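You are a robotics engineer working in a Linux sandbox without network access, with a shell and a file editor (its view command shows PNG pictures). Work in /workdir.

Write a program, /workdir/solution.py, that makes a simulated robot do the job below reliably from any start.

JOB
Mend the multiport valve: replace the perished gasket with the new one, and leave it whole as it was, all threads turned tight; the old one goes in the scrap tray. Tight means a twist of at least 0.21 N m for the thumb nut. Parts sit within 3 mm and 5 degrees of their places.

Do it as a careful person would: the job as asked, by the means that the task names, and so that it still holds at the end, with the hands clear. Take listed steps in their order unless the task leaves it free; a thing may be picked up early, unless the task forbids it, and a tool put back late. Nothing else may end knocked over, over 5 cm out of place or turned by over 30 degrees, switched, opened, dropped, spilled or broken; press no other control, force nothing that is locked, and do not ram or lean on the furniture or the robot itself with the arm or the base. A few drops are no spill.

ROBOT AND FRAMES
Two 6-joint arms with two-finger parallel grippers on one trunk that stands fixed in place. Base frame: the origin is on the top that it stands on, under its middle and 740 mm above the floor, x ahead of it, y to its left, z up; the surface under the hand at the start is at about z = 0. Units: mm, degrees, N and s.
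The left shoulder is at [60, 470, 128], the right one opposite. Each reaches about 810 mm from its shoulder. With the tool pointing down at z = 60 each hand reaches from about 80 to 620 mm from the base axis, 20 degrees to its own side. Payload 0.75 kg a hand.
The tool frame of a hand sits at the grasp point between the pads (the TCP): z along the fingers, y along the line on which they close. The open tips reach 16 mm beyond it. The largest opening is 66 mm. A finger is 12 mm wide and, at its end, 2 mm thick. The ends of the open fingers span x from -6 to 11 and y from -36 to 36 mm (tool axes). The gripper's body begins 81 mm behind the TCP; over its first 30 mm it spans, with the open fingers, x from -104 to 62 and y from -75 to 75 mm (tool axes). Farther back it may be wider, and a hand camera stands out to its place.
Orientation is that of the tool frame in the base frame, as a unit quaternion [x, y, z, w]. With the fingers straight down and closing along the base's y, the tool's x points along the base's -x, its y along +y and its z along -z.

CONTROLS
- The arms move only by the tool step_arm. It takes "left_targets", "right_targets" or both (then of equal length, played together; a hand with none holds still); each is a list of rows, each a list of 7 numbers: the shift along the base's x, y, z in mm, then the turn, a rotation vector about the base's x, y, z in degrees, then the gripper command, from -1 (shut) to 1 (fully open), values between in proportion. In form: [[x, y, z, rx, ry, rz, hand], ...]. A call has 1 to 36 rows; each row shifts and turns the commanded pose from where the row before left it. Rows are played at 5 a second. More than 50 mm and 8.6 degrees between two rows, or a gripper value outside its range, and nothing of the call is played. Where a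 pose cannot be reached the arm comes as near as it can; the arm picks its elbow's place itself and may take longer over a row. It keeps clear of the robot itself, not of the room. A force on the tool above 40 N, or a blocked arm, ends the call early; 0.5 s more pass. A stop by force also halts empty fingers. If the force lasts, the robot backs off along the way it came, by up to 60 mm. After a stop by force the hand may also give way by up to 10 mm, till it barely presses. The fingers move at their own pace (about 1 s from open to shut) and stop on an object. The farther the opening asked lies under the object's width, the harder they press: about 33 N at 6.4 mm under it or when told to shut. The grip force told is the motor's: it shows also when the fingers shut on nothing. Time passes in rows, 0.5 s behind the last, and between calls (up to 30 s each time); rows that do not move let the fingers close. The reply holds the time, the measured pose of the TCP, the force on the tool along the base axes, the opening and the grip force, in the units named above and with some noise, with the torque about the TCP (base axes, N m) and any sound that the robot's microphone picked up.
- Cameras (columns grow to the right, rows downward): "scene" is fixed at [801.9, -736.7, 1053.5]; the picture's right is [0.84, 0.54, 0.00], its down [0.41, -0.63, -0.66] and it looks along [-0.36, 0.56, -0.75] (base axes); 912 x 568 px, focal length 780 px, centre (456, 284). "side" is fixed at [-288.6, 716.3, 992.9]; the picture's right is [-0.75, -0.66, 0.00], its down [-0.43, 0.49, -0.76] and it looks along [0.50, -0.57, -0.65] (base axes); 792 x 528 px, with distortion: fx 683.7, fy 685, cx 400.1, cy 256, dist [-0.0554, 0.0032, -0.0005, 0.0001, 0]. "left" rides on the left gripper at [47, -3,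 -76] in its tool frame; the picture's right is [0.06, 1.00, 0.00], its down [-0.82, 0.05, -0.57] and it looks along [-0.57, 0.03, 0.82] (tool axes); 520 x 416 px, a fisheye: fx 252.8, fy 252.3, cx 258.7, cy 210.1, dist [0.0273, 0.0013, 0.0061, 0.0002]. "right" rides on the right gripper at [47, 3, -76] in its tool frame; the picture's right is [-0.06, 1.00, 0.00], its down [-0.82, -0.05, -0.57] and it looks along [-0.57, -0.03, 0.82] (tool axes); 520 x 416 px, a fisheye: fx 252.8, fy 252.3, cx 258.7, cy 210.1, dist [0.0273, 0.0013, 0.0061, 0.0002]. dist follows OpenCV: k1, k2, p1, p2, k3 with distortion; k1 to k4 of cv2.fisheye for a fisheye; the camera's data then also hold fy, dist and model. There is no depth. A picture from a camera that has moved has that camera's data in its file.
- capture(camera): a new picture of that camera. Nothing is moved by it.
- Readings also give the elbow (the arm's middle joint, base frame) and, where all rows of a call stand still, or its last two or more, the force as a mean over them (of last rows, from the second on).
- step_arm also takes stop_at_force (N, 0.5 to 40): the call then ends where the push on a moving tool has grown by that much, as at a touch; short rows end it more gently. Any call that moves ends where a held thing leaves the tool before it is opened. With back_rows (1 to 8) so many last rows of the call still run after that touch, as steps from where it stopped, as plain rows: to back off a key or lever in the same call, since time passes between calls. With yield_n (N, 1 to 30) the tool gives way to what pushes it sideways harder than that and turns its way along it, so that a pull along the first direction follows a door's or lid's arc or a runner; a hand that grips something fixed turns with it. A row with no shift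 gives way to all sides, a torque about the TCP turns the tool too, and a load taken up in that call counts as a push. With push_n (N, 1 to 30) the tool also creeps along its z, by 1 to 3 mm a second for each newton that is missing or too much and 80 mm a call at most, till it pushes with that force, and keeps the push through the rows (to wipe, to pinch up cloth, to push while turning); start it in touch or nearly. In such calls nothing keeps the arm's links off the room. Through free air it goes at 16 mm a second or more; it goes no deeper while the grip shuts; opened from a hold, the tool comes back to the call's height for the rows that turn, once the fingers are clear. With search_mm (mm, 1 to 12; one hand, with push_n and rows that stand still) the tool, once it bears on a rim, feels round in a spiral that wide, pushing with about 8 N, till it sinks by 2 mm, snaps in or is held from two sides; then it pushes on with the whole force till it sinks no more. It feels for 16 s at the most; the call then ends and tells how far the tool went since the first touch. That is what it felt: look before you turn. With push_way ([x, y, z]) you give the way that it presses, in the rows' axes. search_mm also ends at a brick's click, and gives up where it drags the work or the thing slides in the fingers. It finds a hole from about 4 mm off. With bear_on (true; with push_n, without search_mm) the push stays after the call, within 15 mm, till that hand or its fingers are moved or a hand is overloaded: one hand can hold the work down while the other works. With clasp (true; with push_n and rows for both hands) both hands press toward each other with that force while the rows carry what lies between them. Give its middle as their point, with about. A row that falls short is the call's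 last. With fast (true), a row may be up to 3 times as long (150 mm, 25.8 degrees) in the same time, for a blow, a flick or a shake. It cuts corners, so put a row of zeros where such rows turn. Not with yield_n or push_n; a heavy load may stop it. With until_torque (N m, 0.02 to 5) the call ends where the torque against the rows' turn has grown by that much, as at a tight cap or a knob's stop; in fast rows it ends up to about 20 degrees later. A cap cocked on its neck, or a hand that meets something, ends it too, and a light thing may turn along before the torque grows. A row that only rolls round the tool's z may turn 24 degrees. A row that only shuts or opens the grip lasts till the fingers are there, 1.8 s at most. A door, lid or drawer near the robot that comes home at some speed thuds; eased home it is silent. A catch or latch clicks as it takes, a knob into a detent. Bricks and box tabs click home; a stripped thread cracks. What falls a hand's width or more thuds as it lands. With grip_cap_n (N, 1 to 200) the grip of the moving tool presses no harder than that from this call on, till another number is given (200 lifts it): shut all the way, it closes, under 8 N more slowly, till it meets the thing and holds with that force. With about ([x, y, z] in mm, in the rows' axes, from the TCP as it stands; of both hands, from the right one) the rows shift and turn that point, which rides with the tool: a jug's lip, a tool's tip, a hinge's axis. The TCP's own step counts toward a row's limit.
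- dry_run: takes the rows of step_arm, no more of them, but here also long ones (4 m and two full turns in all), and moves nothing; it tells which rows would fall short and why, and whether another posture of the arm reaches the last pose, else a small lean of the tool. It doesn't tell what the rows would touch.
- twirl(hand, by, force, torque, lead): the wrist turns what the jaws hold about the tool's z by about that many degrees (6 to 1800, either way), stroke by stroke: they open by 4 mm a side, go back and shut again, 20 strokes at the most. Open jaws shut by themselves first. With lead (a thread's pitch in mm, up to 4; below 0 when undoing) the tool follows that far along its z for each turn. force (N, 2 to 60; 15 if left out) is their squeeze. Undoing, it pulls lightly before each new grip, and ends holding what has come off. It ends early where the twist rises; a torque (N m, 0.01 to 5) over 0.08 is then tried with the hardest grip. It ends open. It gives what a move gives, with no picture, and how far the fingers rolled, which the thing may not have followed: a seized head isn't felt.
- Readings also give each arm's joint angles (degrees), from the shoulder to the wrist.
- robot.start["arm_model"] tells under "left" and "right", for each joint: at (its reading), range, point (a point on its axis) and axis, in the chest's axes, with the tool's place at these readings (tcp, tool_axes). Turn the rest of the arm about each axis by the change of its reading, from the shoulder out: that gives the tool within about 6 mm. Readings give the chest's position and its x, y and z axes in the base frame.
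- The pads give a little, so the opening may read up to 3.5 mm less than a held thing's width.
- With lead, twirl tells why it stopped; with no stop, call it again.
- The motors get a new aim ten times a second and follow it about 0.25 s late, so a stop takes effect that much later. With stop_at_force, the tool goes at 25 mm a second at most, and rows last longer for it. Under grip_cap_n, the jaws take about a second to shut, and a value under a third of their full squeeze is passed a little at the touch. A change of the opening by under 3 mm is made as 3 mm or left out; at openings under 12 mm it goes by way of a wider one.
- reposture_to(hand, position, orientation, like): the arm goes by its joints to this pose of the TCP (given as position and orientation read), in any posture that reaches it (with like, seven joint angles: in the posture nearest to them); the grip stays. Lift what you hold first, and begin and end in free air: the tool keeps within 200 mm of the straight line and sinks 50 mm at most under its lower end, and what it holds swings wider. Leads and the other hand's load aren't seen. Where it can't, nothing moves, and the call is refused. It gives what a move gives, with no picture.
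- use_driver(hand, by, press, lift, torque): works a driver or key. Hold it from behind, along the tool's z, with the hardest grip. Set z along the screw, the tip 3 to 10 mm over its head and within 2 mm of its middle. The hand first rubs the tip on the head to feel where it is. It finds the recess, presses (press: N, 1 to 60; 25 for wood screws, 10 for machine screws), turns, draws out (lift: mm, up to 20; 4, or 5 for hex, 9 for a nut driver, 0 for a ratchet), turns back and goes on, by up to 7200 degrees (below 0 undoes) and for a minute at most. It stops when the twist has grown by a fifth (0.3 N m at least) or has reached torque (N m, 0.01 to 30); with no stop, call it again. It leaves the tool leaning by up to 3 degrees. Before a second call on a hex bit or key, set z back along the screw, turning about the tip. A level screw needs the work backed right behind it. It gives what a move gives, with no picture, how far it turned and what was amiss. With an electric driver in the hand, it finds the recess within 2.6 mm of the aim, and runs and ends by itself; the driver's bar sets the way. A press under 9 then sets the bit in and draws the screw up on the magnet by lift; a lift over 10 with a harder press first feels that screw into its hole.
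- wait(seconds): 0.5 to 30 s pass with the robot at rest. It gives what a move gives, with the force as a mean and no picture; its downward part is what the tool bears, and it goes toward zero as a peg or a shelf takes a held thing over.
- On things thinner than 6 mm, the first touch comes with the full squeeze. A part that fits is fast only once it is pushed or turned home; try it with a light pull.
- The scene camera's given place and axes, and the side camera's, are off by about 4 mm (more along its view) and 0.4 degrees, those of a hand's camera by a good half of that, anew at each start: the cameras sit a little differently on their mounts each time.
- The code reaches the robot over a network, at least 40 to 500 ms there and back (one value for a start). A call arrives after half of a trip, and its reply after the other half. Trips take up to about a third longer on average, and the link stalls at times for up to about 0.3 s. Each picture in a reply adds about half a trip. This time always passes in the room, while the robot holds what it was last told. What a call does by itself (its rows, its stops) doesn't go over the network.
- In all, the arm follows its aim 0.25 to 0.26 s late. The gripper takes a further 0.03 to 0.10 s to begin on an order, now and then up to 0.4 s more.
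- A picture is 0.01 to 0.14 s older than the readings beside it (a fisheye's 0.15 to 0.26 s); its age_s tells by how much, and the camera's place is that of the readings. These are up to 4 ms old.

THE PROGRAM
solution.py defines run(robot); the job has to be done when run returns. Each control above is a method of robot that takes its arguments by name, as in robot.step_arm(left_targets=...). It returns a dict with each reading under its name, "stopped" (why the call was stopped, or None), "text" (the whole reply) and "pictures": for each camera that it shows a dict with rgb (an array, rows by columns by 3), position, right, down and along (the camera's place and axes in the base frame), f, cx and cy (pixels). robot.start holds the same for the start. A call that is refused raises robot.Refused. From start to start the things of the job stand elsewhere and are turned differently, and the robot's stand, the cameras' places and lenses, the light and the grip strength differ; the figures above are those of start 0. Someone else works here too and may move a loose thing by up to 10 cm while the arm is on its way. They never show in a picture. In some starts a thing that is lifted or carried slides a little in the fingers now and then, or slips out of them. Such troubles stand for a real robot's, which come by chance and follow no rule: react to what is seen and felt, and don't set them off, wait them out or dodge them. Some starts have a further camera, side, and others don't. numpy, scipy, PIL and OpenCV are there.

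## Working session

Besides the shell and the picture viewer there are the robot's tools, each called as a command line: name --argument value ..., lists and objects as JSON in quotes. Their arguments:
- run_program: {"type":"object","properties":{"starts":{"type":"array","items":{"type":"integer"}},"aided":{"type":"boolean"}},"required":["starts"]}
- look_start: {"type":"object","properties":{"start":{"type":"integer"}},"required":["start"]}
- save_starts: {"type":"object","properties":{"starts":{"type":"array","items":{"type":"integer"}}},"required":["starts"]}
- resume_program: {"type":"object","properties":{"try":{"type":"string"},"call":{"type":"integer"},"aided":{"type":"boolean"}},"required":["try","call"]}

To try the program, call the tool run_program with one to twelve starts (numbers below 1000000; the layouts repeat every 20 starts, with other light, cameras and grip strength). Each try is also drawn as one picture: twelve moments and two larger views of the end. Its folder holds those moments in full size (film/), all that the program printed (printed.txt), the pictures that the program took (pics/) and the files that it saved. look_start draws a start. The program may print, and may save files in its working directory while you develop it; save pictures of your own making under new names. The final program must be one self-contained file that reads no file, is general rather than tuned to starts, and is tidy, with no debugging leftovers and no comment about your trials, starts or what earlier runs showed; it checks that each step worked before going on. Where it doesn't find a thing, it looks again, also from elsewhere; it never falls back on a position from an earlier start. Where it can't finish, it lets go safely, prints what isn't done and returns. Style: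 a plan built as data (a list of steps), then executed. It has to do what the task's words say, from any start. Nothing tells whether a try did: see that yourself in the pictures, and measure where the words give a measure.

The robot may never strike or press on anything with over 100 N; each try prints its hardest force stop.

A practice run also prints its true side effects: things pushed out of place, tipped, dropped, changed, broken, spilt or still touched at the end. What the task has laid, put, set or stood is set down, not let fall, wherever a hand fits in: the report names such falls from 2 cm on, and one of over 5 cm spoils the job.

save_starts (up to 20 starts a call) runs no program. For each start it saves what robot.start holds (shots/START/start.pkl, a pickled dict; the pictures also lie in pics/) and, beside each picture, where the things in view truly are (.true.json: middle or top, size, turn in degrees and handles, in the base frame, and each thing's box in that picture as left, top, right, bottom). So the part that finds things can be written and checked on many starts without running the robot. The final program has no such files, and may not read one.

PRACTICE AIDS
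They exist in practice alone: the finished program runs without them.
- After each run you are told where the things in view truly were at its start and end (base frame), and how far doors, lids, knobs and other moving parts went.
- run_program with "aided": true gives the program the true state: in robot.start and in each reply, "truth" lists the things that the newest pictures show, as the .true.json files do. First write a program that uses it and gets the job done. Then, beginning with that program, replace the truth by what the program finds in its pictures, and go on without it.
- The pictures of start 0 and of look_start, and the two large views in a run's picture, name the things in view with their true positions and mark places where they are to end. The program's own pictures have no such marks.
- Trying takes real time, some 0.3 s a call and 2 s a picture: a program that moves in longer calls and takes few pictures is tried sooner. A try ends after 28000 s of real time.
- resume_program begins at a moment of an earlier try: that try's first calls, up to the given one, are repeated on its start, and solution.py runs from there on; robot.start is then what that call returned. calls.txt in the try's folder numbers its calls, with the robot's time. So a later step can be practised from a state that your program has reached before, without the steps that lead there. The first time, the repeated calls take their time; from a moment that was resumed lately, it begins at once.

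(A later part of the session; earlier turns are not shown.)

```bash
cd /workdir; cat dev/job.py
```

```text
from room import *


# ---------------------------------------------------------------- looking

DOUBTS = {"seated": (0.8, 0.8, 0.4, 0.3, 0.3, 1.5), "loose": (4, 4, 1.5, 0.7, 0.7, 4),
          "astray": (4, 4, 4, 4, 4, 4), "held": (2.5, 0.4, 2.5, 0.2, 4, 2)}
OUTLOOKS = [(170, 240), (380, 240), (330, 450)]  # places on each arm's side from which the bench is seen


def convincing(thing, expected):
    """Whether a fit is to be believed: the farther it is from the expected pose, the more edges have to bear it out."""
    return thing.seen > 15 and thing.support > 0.37 + 0.03 * min(norm(twist(inv(expected) @ thing.T)), 6)


class Scout:
    """Moves the hands about and keeps the room's record true to what their cameras show."""

    def __init__(self, robot):
        self.robot, self.view, self.arms = robot, None, [Arm(robot, side) for side in ("left", "right")]
        self.room, self.busy = Room(self.arms), None
        self.parts, self.body = self.room.parts, self.room.parts["body"]

    def travel(self, arm, q):
        """Take an arm to these joint angles, once the other is out of its way."""
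        if self.busy not in (None, arm):
            self.retire(self.busy)
        self.busy = arm
        arm.follow(self.room.route(arm, q), rest=2)

    def retire(self, arm):
        self.travel(arm, arm.solve(pose((290, 490 * arm.outward, 260)) @ DOWN))
        self.busy = None

    def visit(self, arm, point, away, roll=0.0):
        """Point the hand at a place from that far away, if it can be done."""
        q = self.room.vantage(arm, point, away, roll)
        if q is not None:
            arm.opening = 0.0 if arm.load else OPEN
            self.travel(arm, q)
        return q is not None

    def known(self):
        """The parts whose looks and places are known."""
        return [part for part in self.parts.values() if part.state != "lost" and part.name != "leaflet"]

    def model(self, arm, part, T, wide=False):
        """A part at a pose, ready to be fitted with the doubt that its state leaves, or with a wider one."""
        doubt = 3 * np.maximum(DOUBTS[part.state], 1) if wide else DOUBTS.get(part.state)
        pivot = inv(T) @ arm.T @ arm.pads if part is arm.load else part.kind.middle(T)
        return Thing(part.kind.solids, T, doubt, pivot=pivot)

    def refit(self, arm, part, things):
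        """Seek farther for a part that fits badly; for a load, through every way in which it may have swung.

        The cover's round outline fits at any turn, so it is fitted again as its labels suggest.
        """
        best = things[part]
        others = [Thing(other.solids, other.T, None, False) for other in things.values() if other is not best]
        if best.support < 0.7:
            swings = range(-140, 141, 20) if part is arm.load and best.support < 0.55 else ()
            tries = [self.model(arm, part, T, True) for T in [arm.T @ arm.swung(angle) for angle in swings] or [part.T]]
            for thing in tries:
                fit(self.view, [thing, *others], None, (30, 22, 16, 10, 6, 4, 2.5, 2))
            say("wide", part.name, best.support, *(f"{t.seen}/{t.support:.2f}" for t in tries))  # DEV
            thing = max(best, *tries, key=lambda thing: thing.seen * thing.support ** 2)
            best = thing if thing.support > best.support + 0.2 else best
        if part.name == "cover" and tilt_of(best.T) < 60 and abs(angle := turn_by_labels(self.view, best.T)) > 1:
            thing = self.model(arm, part, best.T @ flat(0, 0, 0, angle))
            fit(self.view, [thing, *others])
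            say("labels", angle, best.support, thing.support, wrap(yaw_of(thing.T) - yaw_of(best.T)))  # DEV
            best = thing if thing.seen > 15 and thing.support > best.support - 0.05 else best
        return best

    def look(self, arm, target=None, rough=False):
        """Fit what is near the hand to a new picture, and give the parts that are where they were thought to be.

        The valve's body corrects the arm's readings; the poses of the target and of the load are renewed.
        """
        view = self.view = arm.view()
        if arm.load:
            arm.load.T = arm.T @ arm.hold
        note_view(self, arm)  # DEV
        things = {part: self.model(arm, part, part.T) for part in self.known() if norm((part.T - view.T)[:2, 3]) < 330}
        if not any(thing.edges for thing in things.values()):
            return set()
        doubt, reaches = [2, 2, 2, 0.7, 0.7, 0.7], (10, 6, 4, 2.5, 2)
        if rough:
            bounds = self.body.T[:2, 3:] + [-70, 70]
            shown = candidates(view, VALVE.solids, VALVE.paints, [yaw_of(self.body.T)], bounds, 1)[0][0]
            view.T = self.body.T @ inv(shown) @ view.T
            doubt, reaches = [12, 12, 8, 4, 4, 4], (16, 12, 8, 5, 3, 2)
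        fit(view, list(things.values()), doubt, reaches, inv(arm.mount))
        covariance = view.covariance
        for part in things.keys() & {target, arm.load}:
            things[part] = self.refit(arm, part, things)
        seen = {part for part, thing in things.items() if convincing(thing, part.T)}
        before = arm.T  # DEV
        if self.body in seen and things[self.body].seen > 60:
            arm.learn(view.T @ inv(arm.mount), covariance)
        shift = arm.T @ arm.mount @ inv(view.T)
        note_look(self, arm, things, shift, before, target)  # DEV
        view.T = arm.T @ arm.mount
        for part in seen & {target, arm.load}:
            part.T = shift @ things[part].T
        if arm.load in seen:
            arm.hold = inv(arm.T) @ arm.load.T
        for part in things.keys() - {target}:
            if part.state == "loose" and things[part].due > 30 and things[part].support < 0.2:
                say("gone?", part.name, things[part].due, things[part].support)  # DEV
                self.spot(part, self.suspect(part, part.T[:3, 3]), 0.65)
        return seen

    def seat_of(self, part):
        return self.body.T @ SEATS[part.name]

    def misfit(self, part, seat):
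        """How far a part is from its seat: sideways, upward, tilted and turned."""
        d = inv(seat) @ part.T
        return norm(d[:2, 3]), d[2, 3], tilt_of(d), wrap(yaw_of(d), part.kind.period) if part.kind.period else 0.0

    def suspect(self, part, aim):
        """The poses, with their scores, at which the last picture suggests a lost part round a place."""
        view, kind = self.view, part.sought
        for other in self.room.standing(part):
            if other.kind is kind or other.name == "leaflet":
                view.hide(apply(other.T, other.kind.shell))
        guessed = [guess for level in ((0, 12) if kind.packing else (0,))
                   for guess in guesses(view, kind, aim[:2, None] + [-170, 170], level)]
        if part.name in SEATS and norm(part.T[:2, 3] - self.body.T[:2, 3]) < 200:
            seat = raised(self.seat_of(part), min(part.turns, THREAD))
            turns = np.array([seat[:3, :3], part.T[:3, :3]])
            guessed += zip((pose(seat[:3, 3], R) for R in turns), painted(view, kind, seat[None, :3, 3], turns))
            for level in (seat[2, 3] + 12, 107 if self.parts["cover"].state == "seated" else 80):
                guessed += guesses(view, kind, self.body.T[:2, 3:] + [-90, 90], level, 2)
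        if kind.grips and part.name not in NUTS:
            guessed += [guess for T, _ in best_first(guessed)[:3] for guess in tilted(view, kind, T)]
        return best_first(guessed)

    def spot(self, part, guessed, least=0.5):
        """Take the best of the guesses for a lost part's pose, if the last picture bears it out.

        A gasket on its edge is taken by its rim, so its spokes don't count: its pose is given with -x upward.
        """
        others = [Thing(other.kind.solids, other.T, None, False) for other in self.known() if other is not part]
        thing = find(self.view, part.sought, guessed, others, least)
        note_spot(self, part, thing)  # DEV
        if thing is None:
            return False
        if "gasket" in part.name and abs(tilt_of(thing.T) - 90) < 25:
            thing.T = thing.T @ flat(0, 0, 0, np.degrees(np.arctan2(-thing.T[2, 1], -thing.T[2, 0])))
        elif part.sought is not KINDS[part.name]:
            return False
        part.T, part.state, part.kind, part.misses = thing.T, "astray", KINDS[part.name].at(thing.T), 0
        shell = apply(part.T, part.kind.shell)
        if shell[:, 2].min() < 15:
            sunk = [z - 100 * self.room.space(shell + [0, 0, z], part, 0.0).mean() for z in range(8)]
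            part.T = raised(part.T, np.argmin(sunk))
            part.state = "loose" if part.kind.rests_at(part.T) else "astray"
        if part.name in NUTS:
            aside, up, tilt, _ = self.misfit(part, self.seat_of(part))
            if aside < 3 and abs(up) < THREAD + 3 and tilt < 6:
                part.state, part.turns = "seated", up
        if part.kind.packing and part.state == "loose" and 6 < part.T[2, 3]:
            self.parts["card"].T, self.parts["card"].state = flat(*part.T[:2, 3]), "fixed"
        return True

    def glance(self, part, aim, away, roll=0.0):
        """Look at a place with the hand that holds something, or else the nearer one; give the guesses for a part."""
        arms = [arm for arm in self.arms if arm.load] or sorted(self.arms, key=lambda arm: norm(aim - arm.shoulder))
        arm = next((arm for arm in arms if self.visit(arm, aim, away, roll)), None)
        if arm is None:
            return []
        self.look(arm)
        return self.suspect(part, aim)

    def locate(self, part):
        """Look for a lost part round where it was last, then all over the bench.

        Where its colours show, the hand looks closely at that place, from up to three sides.
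        """
        last, tried = part.T[:3, 3] * [1, 1, 0], []
        aims = [last] + [last + polar(110, angle) for angle in (45, 135, 225, 315)]
        aims += [np.array([x, side * y, 0.0]) for side in (1, -1) for x, y in OUTLOOKS]
        for aim in aims:
            guessed = self.glance(part, aim, 240)
            for roll, least in ((0, 0.68), (80, 0.6), (-80, 0.5)):
                hints = [(T @ part.kind.middle(T))[:3, 3] for T, score in guessed if score > HINT]
                hint = next((hint for hint in hints if all(norm((hint - old)[:2]) > 50 for old in tried)), None)
                if hint is None:
                    break
                guessed = self.glance(part, hint, 50 + 1.4 * part.kind.size, roll)
                if self.spot(part, guessed, least):
                    return
            else:
                tried.append(hint)
        part.misses += 1
        raise Trouble(f"the {part.name} is not to be found")

    def find_valve(self):
        def views():
            for camera in ("scene", "side"):
                if camera in self.robot.start["pictures"]:
                    yield View(self.robot.capture(camera=camera)["pictures"][camera])
            for arm in self.arms:
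                if self.visit(arm, (220, 40 * arm.outward, 0), 330):
                    yield arm.view()

        for view in views():
            valve = find(view, VALVE, guesses(view, VALVE, BENCH))
            if valve:
                self.body.T, self.body.state = flat(*valve.T[:2, 3], 0, yaw_of(valve.T)), "fixed"
                for name in SEATS.keys() - {"new gasket"}:
                    self.parts[name].T, self.parts[name].state = self.body.T @ SEATS[name], "seated"
                return
        raise Trouble("the valve is not to be found")

    def find_camera(self, arm):
        """Learn how a camera sits on its hand, from pictures of the fingers before several backgrounds."""
        shots = [(View(self.robot.start["pictures"][arm.side]), OPEN)]
        for roll in (70, -70, 140, 0):
            shots.append((arm.view(), arm.gap))
            arm.mount, share = fit_mount(shots, mount_of(arm.side))
            say("mount", twist(inv(mount_of(arm.side)) @ arm.mount), share)  # DEV
            if share > 0.7:
                return
            self.visit(arm, (290, 400 * arm.outward, 0), 260, roll)
        raise Trouble(f"the {arm.side} camera does not show its fingers")

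    def calibrate(self, arm):
        """Learn the error of an arm's readings from three views of the valve."""
        count = 0
        for away, roll in ((130, 0), (90, 80), (60, -80), (110, 130), (80, -130), (160, 40)):
            if count < 3 and self.visit(arm, raised(self.body.T, 148)[:3, 3], away, roll):
                count += self.body in self.look(arm, rough=not count)
        if count < 3:
            raise Trouble(f"the {arm.side} camera does not show the valve")

    def recentre(self, arm):
        """Put down to the first sight of the valve what an arm has taken for the shift of its stand."""
        for part in self.room.standing(self.parts["robot"]):
            part.T = flat(*-arm.error[6:8]) @ part.T
        arm.error[6:8] = 0

    def survey(self):
        """Find the valve, tune both arms on it, and map the rest of the bench."""
        for arm in self.arms:
            self.busy = None
            self.retire(arm)
            self.find_camera(arm)
        self.find_valve()
        for arm in self.arms:
            self.calibrate(arm)
            if arm is self.arms[0]:
                self.recentre(arm)
            for x, y in OUTLOOKS:
                aim = np.array([x, y * arm.outward, 0.0])
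                if self.visit(arm, aim, 300):
                    self.look(arm)
                    self.room.floor.add(self.view)
                    for name in ("new gasket", "tray"):
                        if self.parts[name].state == "lost":
                            self.spot(self.parts[name], self.suspect(self.parts[name], aim), 0.6)
        leaflet = self.room.floor.leaflet()
        if leaflet is not None:
            self.parts["leaflet"].T, self.parts["leaflet"].state = leaflet, "fixed"
        for name in ("new gasket", "tray"):
            if self.parts[name].state == "lost":
                self.locate(self.parts[name])


# ---------------------------------------------------------------- handling

TIGHT = 0.38  # N m at the wrist, which leaves well over the twist asked for once its friction is taken off
FIRM = 0.31   # N m that will do if the pads slip before that
SWUNG = 14.0  # degrees by which a load may swing in the fingers before it is put down and taken anew


class Spanner:
    """A hand round a thumb nut. It keeps count of how many turns the nut is from tight."""

    def __init__(self, arm, nut, seat, grasp, yaw):
        self.arm, self.nut, self.seat, self.grasp, self.yaw = arm, nut, seat, grasp, yaw

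    def pose(self, yaw, turns):
        return self.seat @ flat(0, 0, np.clip(turns, 0, THREAD), yaw) @ self.grasp

    def swing(self, to, opening, **options):
        """Go round the nut to a yaw; with shut fingers the nut turns too, and is pressed on till its thread holds."""
        arm, nut, shut, start = self.arm, self.nut, not opening, self.yaw
< truncated lines 291-368 >
...ue):
        """See how the load lies in the fingers now. Close to its seat it may be hard to see."""
        part = arm.load
        if arm.gap < 0.5 * part.kind.width:
            raise Trouble(f"the {part.name} has slipped out")
        if part not in self.look(arm) and in_the_open:
            raise Trouble(f"the {part.name} is not seen in the fingers")
        if part.kind.hang and abs(arm.swing) > SWUNG:
            raise Trouble(f"the {part.name} has swung in the fingers")

    def carry(self, part, goals):
        """Bring a part over one of its goals; where no grasp serves for that, by way of the table."""
        for _ in range(6):
            if part.state != "held":
                self.pick(part, goals)
            arm, ways = self.busy, self.ways(part, goals)
            options = ((way, self.room.deliver(arm, part, inv(arm.hold), way(arm), 0.3)) for way in ways)
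            way, found = next((option for option in options if option[1]), (None, None))
            if found is None:
                break
            self.travel(arm, arm.lifted(found[1], part.kind.hang))
            self.check_load(arm)
            if way is goals:
                return arm, found[0]
            if found[0][2, :3] @ LEVER_HANGING[2, :3] > 0.99:
                self.lay(arm)
            else:
                self.set_down(arm, found[0])
        raise Trouble(f"the {part.name} cannot be taken to its place")

    def height(self, arm, goal):
        return (arm.T @ arm.hold)[2, 3] - goal[2, 3]

    def sink(self, arm, goal, start, end):
        """Lower the load between two heights over its goal, in short steps; tell whether it came to bear."""
        behind = 0.0
        for height in np.linspace(start, end, int(np.ceil((start - end) / 2.2)) + 1)[1:]:
            arm.move(raised(goal, height) @ inv(arm.hold), 2.3, 1, touching=True)
            note_sink(self, arm, goal, height)  # DEV
            before, behind = behind, self.height(arm, goal) - height
            if (behind > 3.2 and behind > before + 1.2 > 2.2) or (behind > 1 and arm.borne > 19):
                return True
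        return False

    def release(self, arm, state="loose"):
        """Let go of the load, and see from above how it has come to lie."""
        part = arm.load
        arm.relax()
        part.T, part.state, arm.load = arm.T @ arm.hold, state, None
        arm.grip(part.kind.opening)
        arm.move(arm.T @ pose(36 * arm.T[2, :3] * [1, 0, 1]), 6.0)
        if part not in self.look(arm, part):
            part.state = "lost"

    def set_down(self, arm, goal):
        part = arm.load
        arm.move(raised(goal, 5) @ inv(arm.hold), rest=1)
        if not (self.sink(arm, goal, 5, -12) or tilt_of(goal) > 15) or self.height(arm, goal) > 5:
            raise Trouble(f"the {part.name} does not come to stand")
        self.release(arm)
        if part.state == "lost" or tilt_of(goal) > 15:
            part.state = "lost"
            self.locate(part)

    def lay(self, arm):
        """Put down a load that hangs askew, the right way up; how it lies then has to be found anew."""
        part, poses = arm.load, self.room.draw(arm)
        self.travel(arm, arm.solve(raised(poses[0], 30)))
        arm.move(raised(poses[0], 16), 5.0, 1)
        self.sink(arm, poses[0] @ arm.hold, 16, -8)
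        offsets = np.linspace(arm.T[2, 3] - poses[0][2, 3] - 1, 0, len(poses))
        arm.follow(arm.trace([raised(T, offset) for T, offset in zip(poses, offsets)]), touching=True)
        arm.hold = arm.swung(-arm.slant)
        self.release(arm)
        part.state = "lost"

    def let_go(self, arm):
        """Lower a load, however it lies in the fingers, till it bears on a free spot, and open them."""
        height = 125 + arm.load.kind.hang
        if not any(self.visit(arm, group[0][:3, 3], height) for group in self.room.spots(arm.load, UPRIGHT, arm)):
            raise Trouble(f"there is no place to lay the {arm.load.name} down")
        self.sink(arm, raised(arm.T @ arm.hold, -height), height, 0)
        self.release(arm)

    def enter(self, arm, goal, mouth):
        """Line the load up over a height at which it enters something, and lower it; if it bears, feel for the way.

        A load that will not go in is put down, to be taken anew.
        """
        for _ in range(4):
            if self.height(arm, goal) < mouth + 1:
                arm.move(raised(arm.T, mouth + 4 - self.height(arm, goal)), 3.0, 1)
            arm.move(raised(goal, mouth + 4) @ inv(arm.hold), 6.0)
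            self.check_load(arm, False)
            arm.settle(raised(goal, mouth + 2.5) @ inv(arm.hold), 0.5, 1.3, arm.hold[:3, 3])
            self.sink(arm, goal, mouth + 2.5, mouth - 6)
            if self.height(arm, goal) > mouth - 2.5:
                arm.relax()
                arm.press(5, 3, search_mm=4)
            if self.height(arm, goal) < mouth - 2.5 and norm((arm.T @ arm.hold - goal)[:2, 3]) < 4:
                return
        part = arm.load
        arm.move(raised(arm.T, part.kind.lift - self.height(arm, goal)), 4.0)
        self.park(part.name)
        raise Trouble(f"the {part.name} does not go in")

    def reach_round(self, nut):
        """Put an open hand round a nut. Gives its spanner, the ends of its strokes and the pose by which it came."""
        seat = self.seat_of(nut)
        sweep = self.room.sweep(nut, seat)
        if sweep is None:
            raise Trouble(f"{nut.name} cannot be turned")
        arm, grasp, (lo, hi) = sweep
        yaw = (lo + hi) / 2
        spanner = Spanner(arm, nut, seat, grasp, yaw)
        stroke = spanner.pose(yaw, nut.turns)
        for lean in sum(LEANS, ()):
            entry = stroke @ pose((0, 0, nut.kind.pad), turn("y", lean)) @ pose((0, 0, -nut.kind.pad))
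            q = self.room.reach(arm, nut, entry)
            if q is not None:
                arm.opening = nut.kind.opening
                self.travel(arm, q)
                if nut not in self.look(arm, nut) or self.misfit(nut, seat)[0] > 4:
                    nut.state = "lost"
                    raise Trouble(f"{nut.name} is not on its stud")
                arm.move(entry, rest=1)
                if lean:
                    arm.move(stroke, rest=1)
                return spanner, lo, hi, inv(stroke) @ entry
        raise Trouble(f"the hand cannot get round {nut.name}")

    def leave(self, spanner, yaw, entry):
        arm, nut = spanner.arm, spanner.nut
        arm.relax()
        spanner.swing(yaw, nut.kind.opening)
        nut.T = raised(spanner.seat, np.clip(nut.turns, 0, THREAD))
        entry = spanner.pose(yaw, nut.turns) @ entry
        arm.move(entry, rest=0)
        arm.move(raised(entry, 34), 6.0)

    # -- the steps

    def unscrew(self, name):
        """Undo a nut. The last strokes end with a pull, so that the fingers never open round a nut that is free."""
        nut = self.parts[name]
        if nut.state == "lost":
            self.locate(nut)
        if nut.state != "seated":
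            return
        spanner, lo, hi, entry = self.reach_round(nut)
        arm = spanner.arm
        for _ in range(int(8 * 360 / (hi - lo)) + 2):
            spanner.swing(lo, nut.kind.opening)
            spanner.swing(min(hi, lo + max(90, 360 * (THREAD + 0.4 - nut.turns))), 0.0, grip_cap_n=200)
            if nut.turns > THREAD - 0.7 and arm.pull(16):
                arm.load, arm.grasp, arm.hold, nut.state = nut, spanner.grasp, inv(spanner.grasp), "held"
                arm.rise(nut.kind.lift)
                return self.check_load(arm)
        self.leave(spanner, (lo + hi) / 2, entry)
        raise Trouble(f"{name} does not come off")

    def park(self, name):
        part = self.parts[name]
        if name in NUTS:
            self.unscrew(name)
        if part.state != "loose" or part.T[2, 3] > 10 or tilt_of(part.T) > 15:
            self.set_down(*self.carry(part, partial(self.room.spots, part, part.kind.rests[0])))

    def scrap(self, name):
        part, tray = self.parts[name], self.parts["tray"]

        def goals(_):
            return [[flat(*tray.T[:2, 3], 4, yaw) for yaw in range(0, 360, 15)]]

        for _ in range(3):
            if tray.state == "lost":
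                self.locate(tray)
            arm, goal = self.carry(part, goals)
            if tray not in self.look(arm, tray):
                tray.state = "lost"
            elif norm(tray.T[:2, 3] - goal[:2, 3]) < 12:
                self.set_down(arm, pose((*tray.T[:2, 3], 4), goal[:3, :3]))
                if norm(part.T[:2, 3] - tray.T[:2, 3]) < 30:
                    return
        raise Trouble(f"the {name} is not in the tray")

    def fit_in(self, name):
        part = self.parts[name]
        part.turns = THREAD if name in NUTS else 0.0
        seat = raised(self.seat_of(part), part.turns)
        if name == "lever":
            seat[:2, 3] = self.parts["rotor"].T[:2, 3]
        period = part.kind.period
        yaws = [period * round(yaw_of(inv(seat) @ part.T) / period)] if period else range(0, 360, 15)
        arm, goal = self.carry(part, lambda _: [[seat @ flat(0, 0, 0, yaw) for yaw in yaws]])
        for mouth in part.kind.mouths:
            self.enter(arm, goal, mouth)
        arm.heard = ""
        if self.height(arm, goal) > 4:
            arm.move(raised(goal, 3) @ inv(arm.hold), 3.0, 1, touching=True)
        self.sink(arm, goal, self.height(arm, goal), -5)
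        for force in (14, 20, 28):
            if name == "lever" and "snap" not in arm.heard:
                arm.press(force, 14)
                note_sink(self, arm, goal, force)  # DEV
        snapped = "snap" in arm.heard
        self.check_load(arm, False)
        say("held misfit", name, *self.misfit(part, seat))  # DEV
        if not snapped and norm(self.misfit(part, seat)[:2]) > 4.5:
            raise Trouble(f"the {name} has not gone down into its place")
        self.release(arm)
        aside, up, tilt, yaw = self.misfit(part, seat)
        say("misfit", name, aside, up, tilt, yaw, snapped)  # DEV
        sits = snapped and abs(up) < 5 if name == "lever" else abs(up) < 2.4 and tilt < 3 and abs(yaw) < 3.5
        if part.state == "lost" or aside > 2.4 or not sits:
            if name == "lever":
                self.park(name)
                self.align("rotor")
            raise Trouble(f"the {name} does not sit in its place")
        part.T, part.state = seat @ flat(0, 0, 0, yaw_of(inv(seat) @ part.T)), "seated"

    def screw(self, name):
        nut = self.parts[name]
        if nut.state == "lost":
            self.locate(nut)
        if nut.state != "seated":
            self.fit_in(name)
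        spanner, lo, hi, entry = self.reach_round(nut)
        arm, tight, firm = spanner.arm, False, 0
        for _ in range(int(9 * 360 / (hi - lo)) + 4):
            spanner.swing(hi, nut.kind.opening)
            if spanner.swing(lo, 0.0, grip_cap_n=24, until_torque=0.2) or -arm.wrist_torque > 0.2:
                for _ in range(6):
                    if not tight and spanner.yaw > lo + 4:
                        spanner.swing(max(lo, spanner.yaw - 9), 0.0, grip_cap_n=200)
                        firm += -arm.wrist_torque > FIRM
                        tight = -arm.wrist_torque > TIGHT or firm > 4
            if tight:
                break
        self.leave(spanner, (lo + hi) / 2, entry)
        nut.state = "loose"
        seen = nut in self.look(arm, nut)
        nut.state = "seated"
        up = self.misfit(nut, spanner.seat)[1]
        say("screwed", name, nut.turns, up, tight)  # DEV
        if not (tight and seen and up < 2):
            nut.turns = np.clip(up, 0.0, THREAD)
            if tight and seen:
                self.unscrew(name)
            raise Trouble(f"{name} is not tight")

    def align(self, name):
        """Turn the rotor or the lever in its seat till it points as it did."""
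        part = self.parts[name]
        seat = self.seat_of(part)
        for _ in range(4):
            arm, grasp = self.approach(part, lambda _: [[seat]])
            yaw = self.misfit(part, seat)[3]
            say("yaw", name, yaw)  # DEV
            if abs(yaw) < 2:
                return
            self.take(arm, part, grasp)
            arm.move(part.T @ flat(0, 0, 0, -yaw) @ inv(arm.hold), 4.0, touching=True)
            self.release(arm, "seated")
        raise Trouble(f"the {name} does not point as it did")

    def clear_hands(self):
        if self.busy:
            self.retire(self.busy)

    # -- troubles

    def recover(self):
        """After a trouble: note a load that is gone, free the fingers, back off, and put down a load that is awry."""
        arm = self.busy
        if arm is None:
            return
        arm.relax()
        if arm.load and arm.gap < 0.5 * arm.load.kind.width:
            arm.load.T, arm.load.state, arm.load = arm.T @ arm.hold, "lost", None
        if not arm.load:
            arm.grip(min(OPEN, max(arm.opening, arm.gap + 14 * (not arm.opening))))
        hang = arm.load.kind.hang if arm.load else 0.0
        if arm.T[2, 3] < 230:
            arm.rise(36 + hang)
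        if arm.load and arm.load not in self.look(arm):
            self.let_go(arm)
        elif hang and abs(arm.swing) > SWUNG:
            self.lay(arm)

    def attempt(self, step, *names):
        """Try a step a few times; tell whether it was done."""
        for tries in range(7):
            try:
                if tries:
                    self.recover()
                step(self, *names)
                return True
            except Exception as trouble:
                isinstance(trouble, (Trouble, self.robot.Refused)) or say("EXC", __import__("traceback").format_exc())  # DEV
                print(f"{step.__name__} {' '.join(names)}: {trouble}")
        return False

    def unload(self):
        if self.busy and self.busy.load:
            self.let_go(self.busy)

    def give_up(self):
        """Put down what is held and take the hands away."""
        for step in (Mechanic.recover, Mechanic.unload, Mechanic.clear_hands):
            self.attempt(step)


PLAN = [
    (Mechanic.survey,),
    (Mechanic.park, "lever"),
    *[(step, nut) for nut in NUTS for step in (Mechanic.unscrew, Mechanic.park)],
    (Mechanic.park, "cover"),
    (Mechanic.park, "rotor"),
    (Mechanic.scrap, "old gasket"),
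    (Mechanic.fit_in, "new gasket"),
    (Mechanic.fit_in, "rotor"),
    (Mechanic.fit_in, "cover"),
    *[(step, nut) for nut in NUTS for step in (Mechanic.fit_in, Mechanic.screw)],
    (Mechanic.align, "rotor"),
    (Mechanic.fit_in, "lever"),
    (Mechanic.align, "lever"),
    (Mechanic.clear_hands,),
]


def run(robot):
    mechanic = Mechanic(robot)
    for done, step in enumerate(PLAN):
        if not mechanic.attempt(*step):
            mechanic.give_up()
            print("Not done:", "; ".join(" ".join([action.__name__, *names]) for action, *names in PLAN[done:]))
            return
    print("The valve is whole again, with the new gasket in it; the old one is in the tray.")
```

```bash
cd /workdir; sed -n 286,372p dev/job.py; cat dev/fit.py
```

```text
        return self.seat @ flat(0, 0, np.clip(turns, 0, THREAD), yaw) @ self.grasp

    def swing(self, to, opening, **options):
        """Go round the nut to a yaw; with shut fingers the nut turns too, and is pressed on till its thread holds."""
        arm, nut, shut, start = self.arm, self.nut, not opening, self.yaw
        yaws = np.linspace(start, to, int(abs(to - start) / 8) + 2)[1:]
        if shut and arm.opening:
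            arm.settle(self.pose(start, nut.turns), 2.0, 3.0)
        poses = [self.pose(yaw, nut.turns + shut * (yaw - start) / 360) for yaw in yaws]
        if shut and to < start and nut.turns > THREAD - 1.2:
            poses = [raised(T, (arm.T - poses[0])[2, 3] - 2.5) for T in poses]
        arm.opening = opening
        stopped = arm.follow(arm.trace(poses), touching=shut, **options)
        middle = (start + to) / 2
        self.yaw = middle + wrap(yaw_of(inv(self.seat) @ arm.T @ inv(self.grasp)) - middle)
        nut.turns += shut * (self.yaw - start) / 360
        note_swing(self, shut, stopped)  # DEV
        if shut and abs(arm.gap - nut.kind.width) > 4:
            raise Trouble(f"the fingers have lost {nut.name}")
        return stopped


class Mechanic(Scout):
    """The steps of the job. Each starts from the room as it is, so it can be tried again."""

    def ways(self, part, goals):
        """Where a part may go, best first, each as a function of the arm: to its goals, or down to be taken anew."""
        ready = part.kind is KINDS[part.name] and tilt_of(part.T) < 60
        return [goals] * ready + [partial(self.room.spots, part, rest) for rest in part.kind.stages]

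    def approach(self, part, goals):
        """Bring an open hand over a part, with a grasp that serves for its way, and see that it is still there."""
        for _ in range(5):
            if part.state == "lost":
                self.locate(part)
            kind = KINDS[part.name].at(part.T)
            for part.kind in (kind, *kind.makeshifts):
                choice = next(filter(None, (self.room.choose(part, way) for way in self.ways(part, goals))), None)
                if choice:
                    break
            else:
                if part.state != "seated":
                    part.state, part.misses = "lost", 1
                raise Trouble(f"no grasp takes the {part.name} to its place")
            arm, grasp, q = choice
            arm.opening, was = part.kind.opening, part.T
            self.travel(arm, q)
            if part not in self.look(arm, part):
                part.state = "lost"
            elif norm(twist(inv(was) @ part.T)) < 10:
                return arm, grasp
        part.misses = 1
        raise Trouble(f"the {part.name} does not stay in sight")

    def take(self, arm, part, grasp):
        """Go down to a part and shut the fingers on it."""
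        arm.move(raised(part.T @ grasp, 2), rest=1)
        arm.settle(part.T @ grasp, 0.9, 1.3)
        arm.relax()
        arm.grip(0.0)
        note_arm(self, arm, "took", part)  # DEV
        if not 0.8 * part.kind.width - 1 < arm.gap < 1.05 * part.kind.width + 1.3:
            part.state = "lost"
            raise Trouble(f"the fingers missed the {part.name}")
        squared = twist(inv(arm.T) @ part.T @ grasp) * [1, 0, 1, 0, 1, 1]
        arm.load, arm.grasp, arm.hold, part.state = part, grasp, nudge(squared) @ inv(grasp), "held"

    def pick(self, part, goals):
        """Take a part and lift it."""
        arm, grasp = self.approach(part, goals)
        state = part.state
        self.take(arm, part, grasp)
        if not arm.pull(45):
            self.release(arm, state)
            if part.name in NUTS:
                part.state, part.turns = "seated", THREAD - 0.8
            raise Trouble(f"the {part.name} does not come away")
        arm.move(raised(part.T @ grasp, part.kind.lift), 5.0)
        if part.kind.hang:
            arm.rise(part.kind.hang)
        self.check_load(arm)

    def check_load(self, arm, in_the_open=True):
        """See how the load lies in the fingers now. Close to its seat it may be hard to see."""
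        part = arm.load
        if arm.gap < 0.5 * part.kind.width:
            raise Trouble(f"the {part.name} has slipped out")
from solid import *


# ---------------------------------------------------------------- fitting models to pictures

OPPONENT = np.array([[1, 1, 1], [1, 0, -1], [1, -2, 1]]) * np.array([[1 / 3], [0.9], [0.5]])


def tone(rgb):
    """Log brightness and two log colour ratios; their steps don't depend on light or colour cast."""
    return np.log(np.maximum(rgb, 0) + 14.0) @ OPPONENT.T


class Thing:
    """A model at a pose. doubt: how far off the pose may be, along and about the axes of a pivot in its frame."""

    def __init__(self, solids, T, doubt=None, edges=True, pivot=np.eye(4)):
        self.solids, self.T, self.pivot = solids, T.copy(), pivot
        self.edges = edges and any(solid[4] for solid in solids)
        self.doubt = None if doubt is None else np.array(doubt, float)
        self.due, self.seen, self.support = 0.0, 0, 0.0  # edge points that should show, that do, and the share


class Edges:
    """The model edges that a view should show, with the colours expected on their two sides."""

    def __init__(self, view, things, spacing=4.0):
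        eye, to_camera = view.T[:3, 3], inv(view.T)
        world = [s for thing in things for s in placed(thing.solids, thing.T)]
        points, tangents, owner = [], [], []
        for k, thing in enumerate(things):
            if thing.edges:
                away = max(norm(thing.T[:3, 3] + thing.T[:3, :3] @ thing.solids[-1][1][:3, 3] - eye), 60.0)
                p, t = outline(placed(thing.solids, thing.T), eye, spacing * away / view.focal[0])
                points.append(p), tangents.append(t), owner.append(np.full(len(p), k))
        points, tangents, owner = np.vstack(points), np.vstack(tangents), np.concatenate(owner)
        q = apply(to_camera, points)
        uv = view.pixels(q)
        way = view.pixels(apply(to_camera, points + 0.05 * tangents)) - uv
        length = np.linalg.norm(way, axis=1)
        away = np.linalg.norm(q, axis=1)
        normal = way[:, ::-1] * [1, -1] / (length[:, None] + 1e-12)
        keep = (q[:, 2] > 5) & (length * away / view.focal[0] > 0.012)
        keep &= view.shows(uv + 3 * normal) & view.shows(uv - 3 * normal)
        keep[keep] = cast(world, eye, (points[keep] - eye) / away[keep, None])[0] > away[keep] - 0.25
        index = np.flatnonzero(keep)
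        sides = np.vstack([uv[index] + s * normal[index] for s in (-2.0, -0.4, 0.4, 2.0)])
        _, paint, facing = cast(world, eye, view.rays(sides) @ view.T[:3, :3].T)
        far_a, a, b, far_b = np.split(tone(shade(paint, facing)), 4)
        size = np.linalg.norm(b - a, axis=1)
        clean = np.linalg.norm(far_a - a, axis=1) + np.linalg.norm(far_b - b, axis=1) < 0.45 * size
        good = (size > 0.12) & clean
        index = index[good]
        self.points, self.uv, self.normal, self.owner = points[index], uv[index], normal[index], owner[index]
        self.step = (far_b - far_a)[good]

    def response(self, before, after):
        """From 0 to 1: how like the expected step the one from before to after is.

        Shadows change brightness, so that counts less where there is a change of hue to go by.
        """
        weights = np.ones_like(self.step)
        weights[:, 0] = np.hypot(1, np.linalg.norm(self.step[:, 1:], axis=1) / 0.25).clip(1, 2) ** -1
        step, d = self.step * weights, (after - before) * weights[:, None]
        size = np.linalg.norm(step, axis=1)[:, None]
        along = np.einsum("nkc,nc->nk", d, step) / size
        across = np.sqrt(np.maximum((d * d).sum(2) - along ** 2, 0))
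        return np.clip((along - 0.7 * across) / (0.5 * size + 0.04), 0, 1)

    def match(self, view, reach):
        """For each edge point, how far along its normal the picture's edge lies, and a weight."""
        offsets = np.arange(-reach - 3, reach + 3.01, 0.5)
        line = self.uv[:, None] + offsets[None, :, None] * self.normal[:, None]
        across = self.normal[:, None, ::-1] * [1, -1]
        rgb = sum(view.colours(line + k * across) for k in (-1.0, 0.0, 1.0)) / 3
        tones = tone(rgb)
        before, after = (tones[:, 1:-11] + tones[:, 2:-10]) / 2, (tones[:, 10:-2] + tones[:, 11:-1]) / 2
        like = self.response(before, after) * view.shows(line[:, 6:-6])
        change = rgb[:, 10:-2] - rgb[:, 2:-10]
        change /= np.linalg.norm(change, axis=2, keepdims=True) + 1e-6
        slopes = [((rgb[:, 7 + k:len(offsets) - 5 + k] - rgb[:, 5 + k:len(offsets) - 7 + k]) * change).sum(2)
                  for k in (-1, 0, 1)]
        peak = (slopes[1] >= slopes[0]) & (slopes[1] > slopes[2]) & (slopes[1] > 1.5)
        middle = offsets[6:-6]
        score = like * peak * (1 - 0.5 * (middle / (reach + 0.5)) ** 2) * slopes[1].clip(0) ** 0.25
        rows, best = np.arange(len(score)), score.argmax(1)
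        lo, mid, hi = (s[rows, best] for s in slopes)
        fine = 0.25 * (hi - lo) / np.maximum(2 * mid - lo - hi, 1e-6)
        weight = np.where(score[rows, best] > 0, like[rows, best] * np.clip(mid / 12, 0, 1), 0)
        return middle[best] + np.clip(fine, -0.5, 0.5), weight


def fit(view, things, doubt=None, reaches=(6, 4, 2.5, 2), pivot=np.eye(4), spacing=4.0):
    """Move the camera (by doubt, about pivot in its frame) and the doubtful things onto the picture's edges."""
    loose = [k for k, thing in enumerate(things) if thing.doubt is not None]
    doubts = np.concatenate([np.full(6, 1e-6) if doubt is None else np.array(doubt, float)]
                            + [things[k].doubt for k in loose]).clip(1e-6)
    home = [view.T @ pivot] + [things[k].T @ things[k].pivot for k in loose]
    x, back = np.zeros(len(doubts)), inv(pivot)
    for reach in reaches:
        edges = Edges(view, things, spacing)
        if len(edges.uv) < 8:
            return
        offset, weight = edges.match(view, reach)
        goal = (edges.uv * edges.normal).sum(1) + offset
        mine = [edges.owner == k for k in loose]
        local = [apply(inv(things[k].T @ things[k].pivot), edges.points[m]) for k, m in zip(loose, mine)]

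        def misfit(x):
            points = edges.points.copy()
            for j, m in enumerate(mine):
                points[m] = apply(home[j + 1] @ nudge(x[6 * j + 6:6 * j + 12]), local[j])
            uv = view.pixels(apply(inv(home[0] @ nudge(x[:6]) @ back), points))
            return (uv * edges.normal).sum(1) - goal

        r = misfit(x)
        J = np.zeros((len(r), len(x)))
        for i in np.flatnonzero(doubts > 1e-5):
            J[:, i] = (misfit(x + 0.01 * np.eye(len(x))[i]) - r) / 0.01
        dx = np.zeros(len(x))
        for scale in np.geomspace(reach, max(0.25 * reach, 0.6), 6):
            w = weight / (1 + ((r + J @ dx) / scale) ** 2) ** 2 / max(scale, 1.0) ** 2
            info = J.T @ (J * w[:, None]) + np.diag(doubts ** -2.0)
            dx = -np.linalg.solve(info, J.T @ (w * r) + x / doubts ** 2)
        x = x + dx
        view.T = home[0] @ nudge(x[:6]) @ back
        for j, k in enumerate(loose):
            things[k].T = home[j + 1] @ nudge(x[6 * j + 6:6 * j + 12]) @ inv(things[k].pivot)
    edges.miss, edges.weight = r + J @ dx, weight  # DEV
    agree = (np.abs(r + J @ dx) < 1.0) & (weight > 0.15)
    contrast = np.minimum(np.linalg.norm(edges.step, axis=1) / 0.6, 1) ** 2
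    view.covariance = np.linalg.inv(info)[:6, :6]
    for k, thing in enumerate(things):
        mine = edges.owner == k
        thing.due, thing.seen = contrast[mine].sum(), int(agree[mine].sum())
        thing.support = contrast[mine & agree].sum() / max(thing.due, 1.0)
    return edges  # DEV
```

```bash
cd /workdir; cat dev/parts.py; cat dev/sim_look.py; cat dev/harness.py | head -120
```

```text
from hand import *


# ---------------------------------------------------------------- the things of the job
# Each model has its origin on its axis, at its underside; the arrows and the lever point along -x.

STUDS = [polar(84, angle) for angle in (0, 115, -115)]
SPOKES = [flat(0, 0, 0, 72 * k) for k in range(5)]
EARS = [flat(0, 0, 0, angle) for angle in (0, 115, -115)]
PORTS = [flat(0, 0, 34, angle) @ pose(R=turn("y", 90)) for angle in (0, 90, -90)]


def arrow(tip, base, half_width, z):
    return prism("red", [(-tip, 0), (-base, -half_width), (-base, half_width)], z, z + 0.1)


def wheel(paint, spokes):
    return ([tube(paint, 52.0, 0, 8, bore=46.4)] + [block(paint, (12, 47), (-2.6, 2.6), (0, 8), f) for f in spokes]
            + [tube(paint, 12.9, 0, 8, bore=7.0)])


BODY = ([block("plate", (-84.7, 84.7), (-84.7, 84.7), (0, 4.2)), tube("beige", 59, 4.2, 67.5, bore=45.2)]
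        + [tube("beige", 21.5, 50, 98.7, bore=17, frame=f) for f in PORTS]
        + [tube("black", 25.2, 85.7, 97.8, bore=21, frame=f) for f in PORTS]
        + [tube("beige", 11.0, 65.7, 75, (84, 0), frame=f) for f in EARS]
        + [block("beige", (55, 84), (-10.9, 10.9), (65.7, 75), f) for f in EARS]
        + [tube("steel", 2.3, 75, 93, (84, 0), frame=f) for f in EARS]
        + [tube("beige", 63.8, 67.5, 75, bore=52.8)])
CHAMBERS = ([tube("pit", 45.1, 20, 68, bore=44.9, edges=False), tube("pit", 45, 20, 30, edges=False),
             tube("beige", 52.8, 68, 69, bore=45), arrow(62.5, 54.6, 4.8, 75)]
            + [block("beige", (10, 46), (-3.5, 3.5), (68.7, 69), f) for f in SPOKES]
            + [block("pit", (10, 45), (-3.5, 3.5), (30, 68.7), f, edges=False) for f in SPOKES]
            + [tube("pit", 13.1, 30, 68.7, edges=False), tube("beige", 13.1, 68.7, 69), tube("steel", 5.5, 69, 81.4)])
COVER = ([tube("black", 10.9, 0, 5.6, (84, 0), 4.0, f) for f in EARS]
         + [block("black", (55, 78.5), (-8.8, 8.8), (0, 5.6), f) for f in EARS]
         + [tube("black", 62.9, 0, 5.6, bore=54), tube("black", 57.4, 5.6, 28, bore=54),
            tube("black", 57.4, 28, 32, bore=9.6), tube("black", 19.5, 32, 49.6, bore=9.6)])
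LABELS = [block("white", (near, far), (-half, half), (32, 32.1), flat(0, 0, 0, angle))
          for angle, near, far, half in ((0, 36, 46, 18), (90, 36, 45, 18), (180, 37, 47, 21), (270, 35, 44, 27))]
ROTOR = [tube("white", 50.2, 0, 7.8), arrow(45, 21.5, 10.9, 7.8), arrow(5.6, -3.9, 4.2, 66),
         tube("white", 8.9, 7.8, 66)]
NUT = [tube("brass", 9.0, 0, 3.3), tube("brass", 5.9, 3.3, 31.3), tube("blue", 14.3, 31.3, 46)]
LEVER = [block("red", (-65.1, 0), (-7.7, 7.7), (7, 17.5)), tube("red", 14.95, 0.8, 18.7), tube("socket", 9.5, 0.7, 0.8)]
LEVER_SIDE = [block("red", (-65.1, 0), (-6.7, 6.7), (5, 19)), tube("red", 14.95, 0, 20), tube("socket", 9.5, -0.1, 0)]
CARD = [tube("card", 62, 0, 3, edges=False)]
TRAY = ([block("red", (far - 2.5, far), (-half, half), (4, 32), flat(0, 0, 0, 45 * k))
         for k, (far, half) in enumerate([(78.5, 71.5), (106.0, 5.0)] * 4)]
        + [block("red", (-75, 75), (-75, 75), (-6, 4), edges=False)])
LEAFLET = [block("paper", (-96, 96), (-210, 210), (0, 2)),
           block("paper", (0, 3), (-210, 210), (0, 304), pose((-96, 0, 2), turn("y", 30)))]
ROBOT = ([tube("black", 55, 0, 90, edges=False), tube("black", 30, 90, 700, edges=False)]
         + [tube("black", 105, 0, 100, (60, y), edges=False) for y in (470, -470)])


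UPRIGHT, LYING, ROLLING, TIPPING, UPENDED = (pose((0, 0, z), turn("y", tilt)) for z, tilt in
                                             ((0, 0), (9.2, 81.5), (14.3, 90), (32.4, 115), (46, 180)))  # of a nut
COVER_UPENDED = pose((0, 0, 49.6), turn("y", 180))
GASKET_ON_EDGE, GASKET_TIPPING = (pose((0, 0, z), turn("y", tilt)) for z, tilt in ((52, 90), (39.8, 50)))
LEVER_FLAT, LEVER_UPENDED, LEVER_HANGING = (pose((0, 0, z), turn("y", tilt)) for z, tilt in
                                            ((-0.3, -3.5), (18.7, 180), (64, -70)))
LEVER_SIDEWAYS, LEVER_TIPPING = ({side: pose((0, 0, z), turn("y", -6.4) @ turn("x", side * roll)) for side in (1, -1)}
                                 for z, roll in ((15, 90), (9.5, 42)))


@dataclass(eq=False)
class Kind:
    """A kind of thing: how it looks, how the hand takes it and how it goes into its seat."""
    solids: list
    paints: tuple = ()        # the colours by which it is found
    period: float = 360.0     # the turn after which it looks the same; 0 if it is round
    sketch: list = None       # a plainer model to find it by
    rests: tuple = (UPRIGHT,)   # the ways in which it can lie on the table, the proper one first
    stages: tuple = (UPRIGHT,)  # the ways in which it is put down to be taken anew, the best first
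    packing: list = None      # what it comes on, 12 mm over the table
    grips: list = ()          # where the middle of the pads goes, with the heading of the hand
    pad: float = 0.0          # how far ahead of the TCP that middle is
    width: float = 0.0        # the fingers' gap when they hold it
    opening: float = 0.0      # the fingers' gap round it
    mouths: tuple = ()        # the heights over its seat at which it enters something
    lift: float = 40.0        # how far it is lifted to come clear of its seat
    hang: float = 0.0         # how much higher it is carried, if it is gripped off its middle and may swing down
    lean: float = 56.5        # how far from the vertical the hand may lean with it
    fallen: list = ()         # the kinds as which it is handled when it has fallen over and lies as in their last stage
    rare: list = ()           # those of them that are looked for only when it has not been found otherwise
    makeshifts: list = ()     # the kinds as which it is moved to a free spot when its own grips are hemmed in

    def __post_init__(self):
        self.shell = outline([(*solid[:4], True) for solid in self.solids], np.array([0, 0, 2e4]), 9.0)[0]
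        self.size = float(np.linalg.norm(self.shell, axis=1).max())

    def at(self, T):
        return next((kind for kind in self.fallen if kind.stages[-1][2, :3] @ T[2, :3] > 0.7), self)

    def rests_at(self, T):
        """Whether a thing that has the pose T lies as it would on a level top."""
        return any(norm(T[2, :3] - rest[2, :3]) < 0.03 for rest in self.rests)

    def middle(self, T):
        """The base's axes at the middle of a thing that has the pose T, in the thing's frame."""
        return pose((0, 0, self.shell[:, 2].mean()), T[:3, :3].T)


def all_round(height):
    return [flat(0, 0, height, heading) for heading in range(0, 360, 15)]


def gasket(paint, packing=None):
    on_edge = Kind(wheel(paint, []), (paint,), rests=(GASKET_ON_EDGE,), stages=(GASKET_TIPPING, GASKET_ON_EDGE),
                   grips=[inv(GASKET_ON_EDGE) @ flat(4, 0, 101, heading) for heading in (90, -90)],
                   pad=7, width=7.0, opening=30.0)
    return Kind(wheel(paint, SPOKES), (paint,), 72.0, packing=packing, pad=13.5, width=4.2, opening=18.0,
                grips=[f @ flat(25, 0, 6, heading) for f in SPOKES for heading in (0, 180)], mouths=(14, 6), hang=58.0,
                fallen=[on_edge], rare=[on_edge])


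SEATS = {"lever": flat(0, 0, 129), "cover": flat(0, 0, 75), "rotor": flat(0, 0, 77),
         "old gasket": flat(0, 0, 69), "new gasket": flat(0, 0, 69),
         **{f"nut {k + 1}": flat(*stud[:2], 81) for k, stud in enumerate(STUDS)}}
THREAD = 6.0  # the height, and the number of turns, between a nut that rests on its stud and a tight one
NUTS = [name for name in SEATS if name.startswith("nut")]
KINDS = {
    "lever": Kind(LEVER, ("red",), rests=(LEVER_FLAT, LEVER_UPENDED, *LEVER_SIDEWAYS.values()), stages=(LEVER_FLAT,),
                  grips=[flat(0, 0, 12.5, a + b) for a in (0, 180) for b in (0, 20, -20)], pad=7.5, width=28.9,
                  opening=46.0, mouths=(14,), hang=48.0),
    "cover": Kind(COVER, ("black",), sketch=COVER + LABELS, rests=(UPRIGHT, COVER_UPENDED), grips=all_round(42),
                  pad=9, width=39.4, opening=56.0, mouths=(42, 18), lift=85.0),
    "rotor": Kind(ROTOR, ("white", "red"), grips=all_round(58), pad=8, width=17.0, opening=36.0, mouths=(6,)),
    "old gasket": gasket("worn"),
    "new gasket": gasket("black", CARD),
    **dict.fromkeys(NUTS, Kind(NUT, ("blue", "brass"), 0.0, grips=all_round(39), pad=6.5, width=27.3, opening=42.0,
                               mouths=(6,), rests=(UPRIGHT, LYING, ROLLING, UPENDED),
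                               stages=(UPRIGHT, LYING, TIPPING, UPENDED))),
    "card": Kind(CARD),
    "tray": Kind(TRAY, ("red",), 90.0, [block("red", (-80, 80), (-80, 80), (0, 18))]),
    "leaflet": Kind(LEAFLET),
    "robot": Kind(ROBOT),
    "body": Kind(BODY + CHAMBERS),
}
VALVE = Kind(BODY + [s for name in ["cover", *NUTS, "lever"] for s in placed(KINDS[name].solids, SEATS[name])],
             ("blue", "red", "black"))
KINDS["cover"].fallen = [
    replace(KINDS["cover"], stages=(COVER_UPENDED,), pad=11, width=21.5, opening=36.0, lift=40.0, hang=110.0, lean=82.0,
            grips=[f @ flat(84, 0, 3.5, heading) for f in EARS for heading in (0, 180)])]
KINDS["lever"].fallen = [
    replace(KINDS["lever"], stages=(LEVER_HANGING, LEVER_UPENDED), pad=10.5, lean=82.0,
            grips=[flat(0, 0, 9.5, heading) for heading in (0, 180)]),
    *(replace(KINDS["lever"], solids=LEVER_SIDE, stages=(LEVER_TIPPING[side], LEVER_SIDEWAYS[side]),
              grips=[pose((-28, 0, 12), turn("x", -90 * side) @ turn("z", heading)) for heading in (0, 180)],
              pad=12, width=13.5, opening=25.0)
      for side in (1, -1))]
for lever in (KINDS["lever"], KINDS["lever"].fallen[0]):
    lever.makeshifts = [replace(lever, stages=lever.stages[-1:], pad=10.5, width=14.5, opening=26.0,
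                                grips=[flat(x, 0, 12.2, heading) for x in (-26, -40) for heading in (0, 180)])]
from offl import *
import job, time
from job import *
LOG=[]
job.say=lambda *a: LOG.append(' '.join(f'{x:.2f}' if isinstance(x,float) else str(x) for x in a))
for n in ('note_view','note_look','note_spot','note_arm','note_sink','note_swing'): setattr(job,n,lambda *a: None)
class Fake(Arm):
    T=None
    def learn(s,*a): pass
    def view(s): return s._v
_C={}
def setup(run,c,step=None):
    if run not in _C: _C.clear(); _C[run]=load(run)
    st,log,states=_C[run]; v,d=view_at(log,states,c)
    S=states[max(k for k in states if isinstance(k,int) and states[k]['call']<c)]
    m=Mechanic.__new__(Mechanic); m.arms=[]
    for ad in S['arms']:
        a=Fake.__new__(Fake); a.__dict__.update(ad); a.load=None; a.limits[4,0]=CROOK; m.arms.append(a)
    m.room=Room(m.arms); m.parts=m.room.parts; m.body=m.parts['body']
    m.room.floor.bare,m.room.floor.paper=(x.astype(np.float32) for x in S['floor'])
    for n,(T,s) in d['parts'].items(): m.parts[n].T,m.parts[n].state=T.copy(),s
    a=next(a for a in m.arms if a.side==d['side']); a.T,a.mount,a.gap,a._v=d['T'],d['mount'],d['gap'],v
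    if d['load']: a.load=m.parts[d['load']]; a.hold=inv(a.T)@a.load.T; a.grasp=inv(a.hold)
    m.busy=a
    return m,a
if __name__=='__main__':
    for arg in sys.argv[1:]:
        run,cs=arg.split(':')
        for c in cs.split(','):
            m,a=setup(run,int(c)); LOG.clear(); t=time.time(); seen=m.look(a)
            print(run,c,a.load and a.load.name,'seen',a.load in seen,a.load and f'swing {a.swing:.0f} tilt {tilt_of(a.load.T):.0f}',f'{time.time()-t:.1f}s',LOG)
            if a.load and abs(a.swing)>14:
                t=time.time(); poses=m.room.draw(a); print('   draw',[(T[:3,3].round(0).tolist(),round(180-tilt_of(T))) for T in poses[::-6][::-1]],f'{time.time()-t:.1f}s')


# DEV harness
import pickle as _pickle, builtins as _builtins, traceback as _tb
np.set_printoptions(suppress=True, precision=1, linewidth=200)
_LOG, _TXT = [], []
def say(*a):
    _TXT.append(' '.join(f'{x:.2f}' if isinstance(x, float) else str(x) for x in a))
class Spy:
    def __init__(s, robot):
        s.__dict__.update(r=robot, start=robot.start, Refused=robot.Refused, n=0, truth=robot.start.get('truth'), time=robot.start.get('time_s', 0))
    def __getattr__(s, name):
        def f(**k):
            try:
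                r = getattr(s.r, name)(**k)
            except s.r.Refused as e:
                say('REFUSED', name, e); raise
            s.n += 1
            if r.get('truth') is not None: s.truth = r['truth']
            s.time = r.get('time_s', s.time)
            _LOG.append((name, k, r))
            if name not in ('capture', 'dry_run'):
                extra = [l for l in r['text'].split('\n') if l.split(':')[0] not in _KEYS and 'allow' not in l and 'mean force' not in l and not l.startswith('truth')]
                if extra or r['stopped']: say(f'  #{s.n} t={s.time}', name, extra, 'STOPPED ' + str(r['stopped']) if r['stopped'] else '')
            return r
        return f
_KEYS = {'time_s', 'chest position', 'chest axes'} | {h + '_' + k for h in ('left', 'right') for k in ('position', 'orientation', 'force', 'torque', 'finger_gap', 'finger_force', 'joint angles', 'elbow')}
def dump(robot, state=None):
    _pickle.dump((robot.start, _LOG), open('log.pkl', 'wb'))
    open('say.txt', 'w').write('\n'.join(_TXT) + '\n')
    if state is not None: _pickle.dump(state, open('state.pkl', 'wb'))

import signal as _signal
class _Watchdog(BaseException): pass
def _bark(*a):
    _signal.alarm(20); raise _Watchdog('watchdog')
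def watchdog(seconds):
    try:
        _signal.signal(_signal.SIGALRM, _bark); _signal.alarm(seconds)
    except ValueError:
        import threading, os
        t = threading.Timer(seconds, lambda: os._exit(3)); t.daemon = True; t.start()
```

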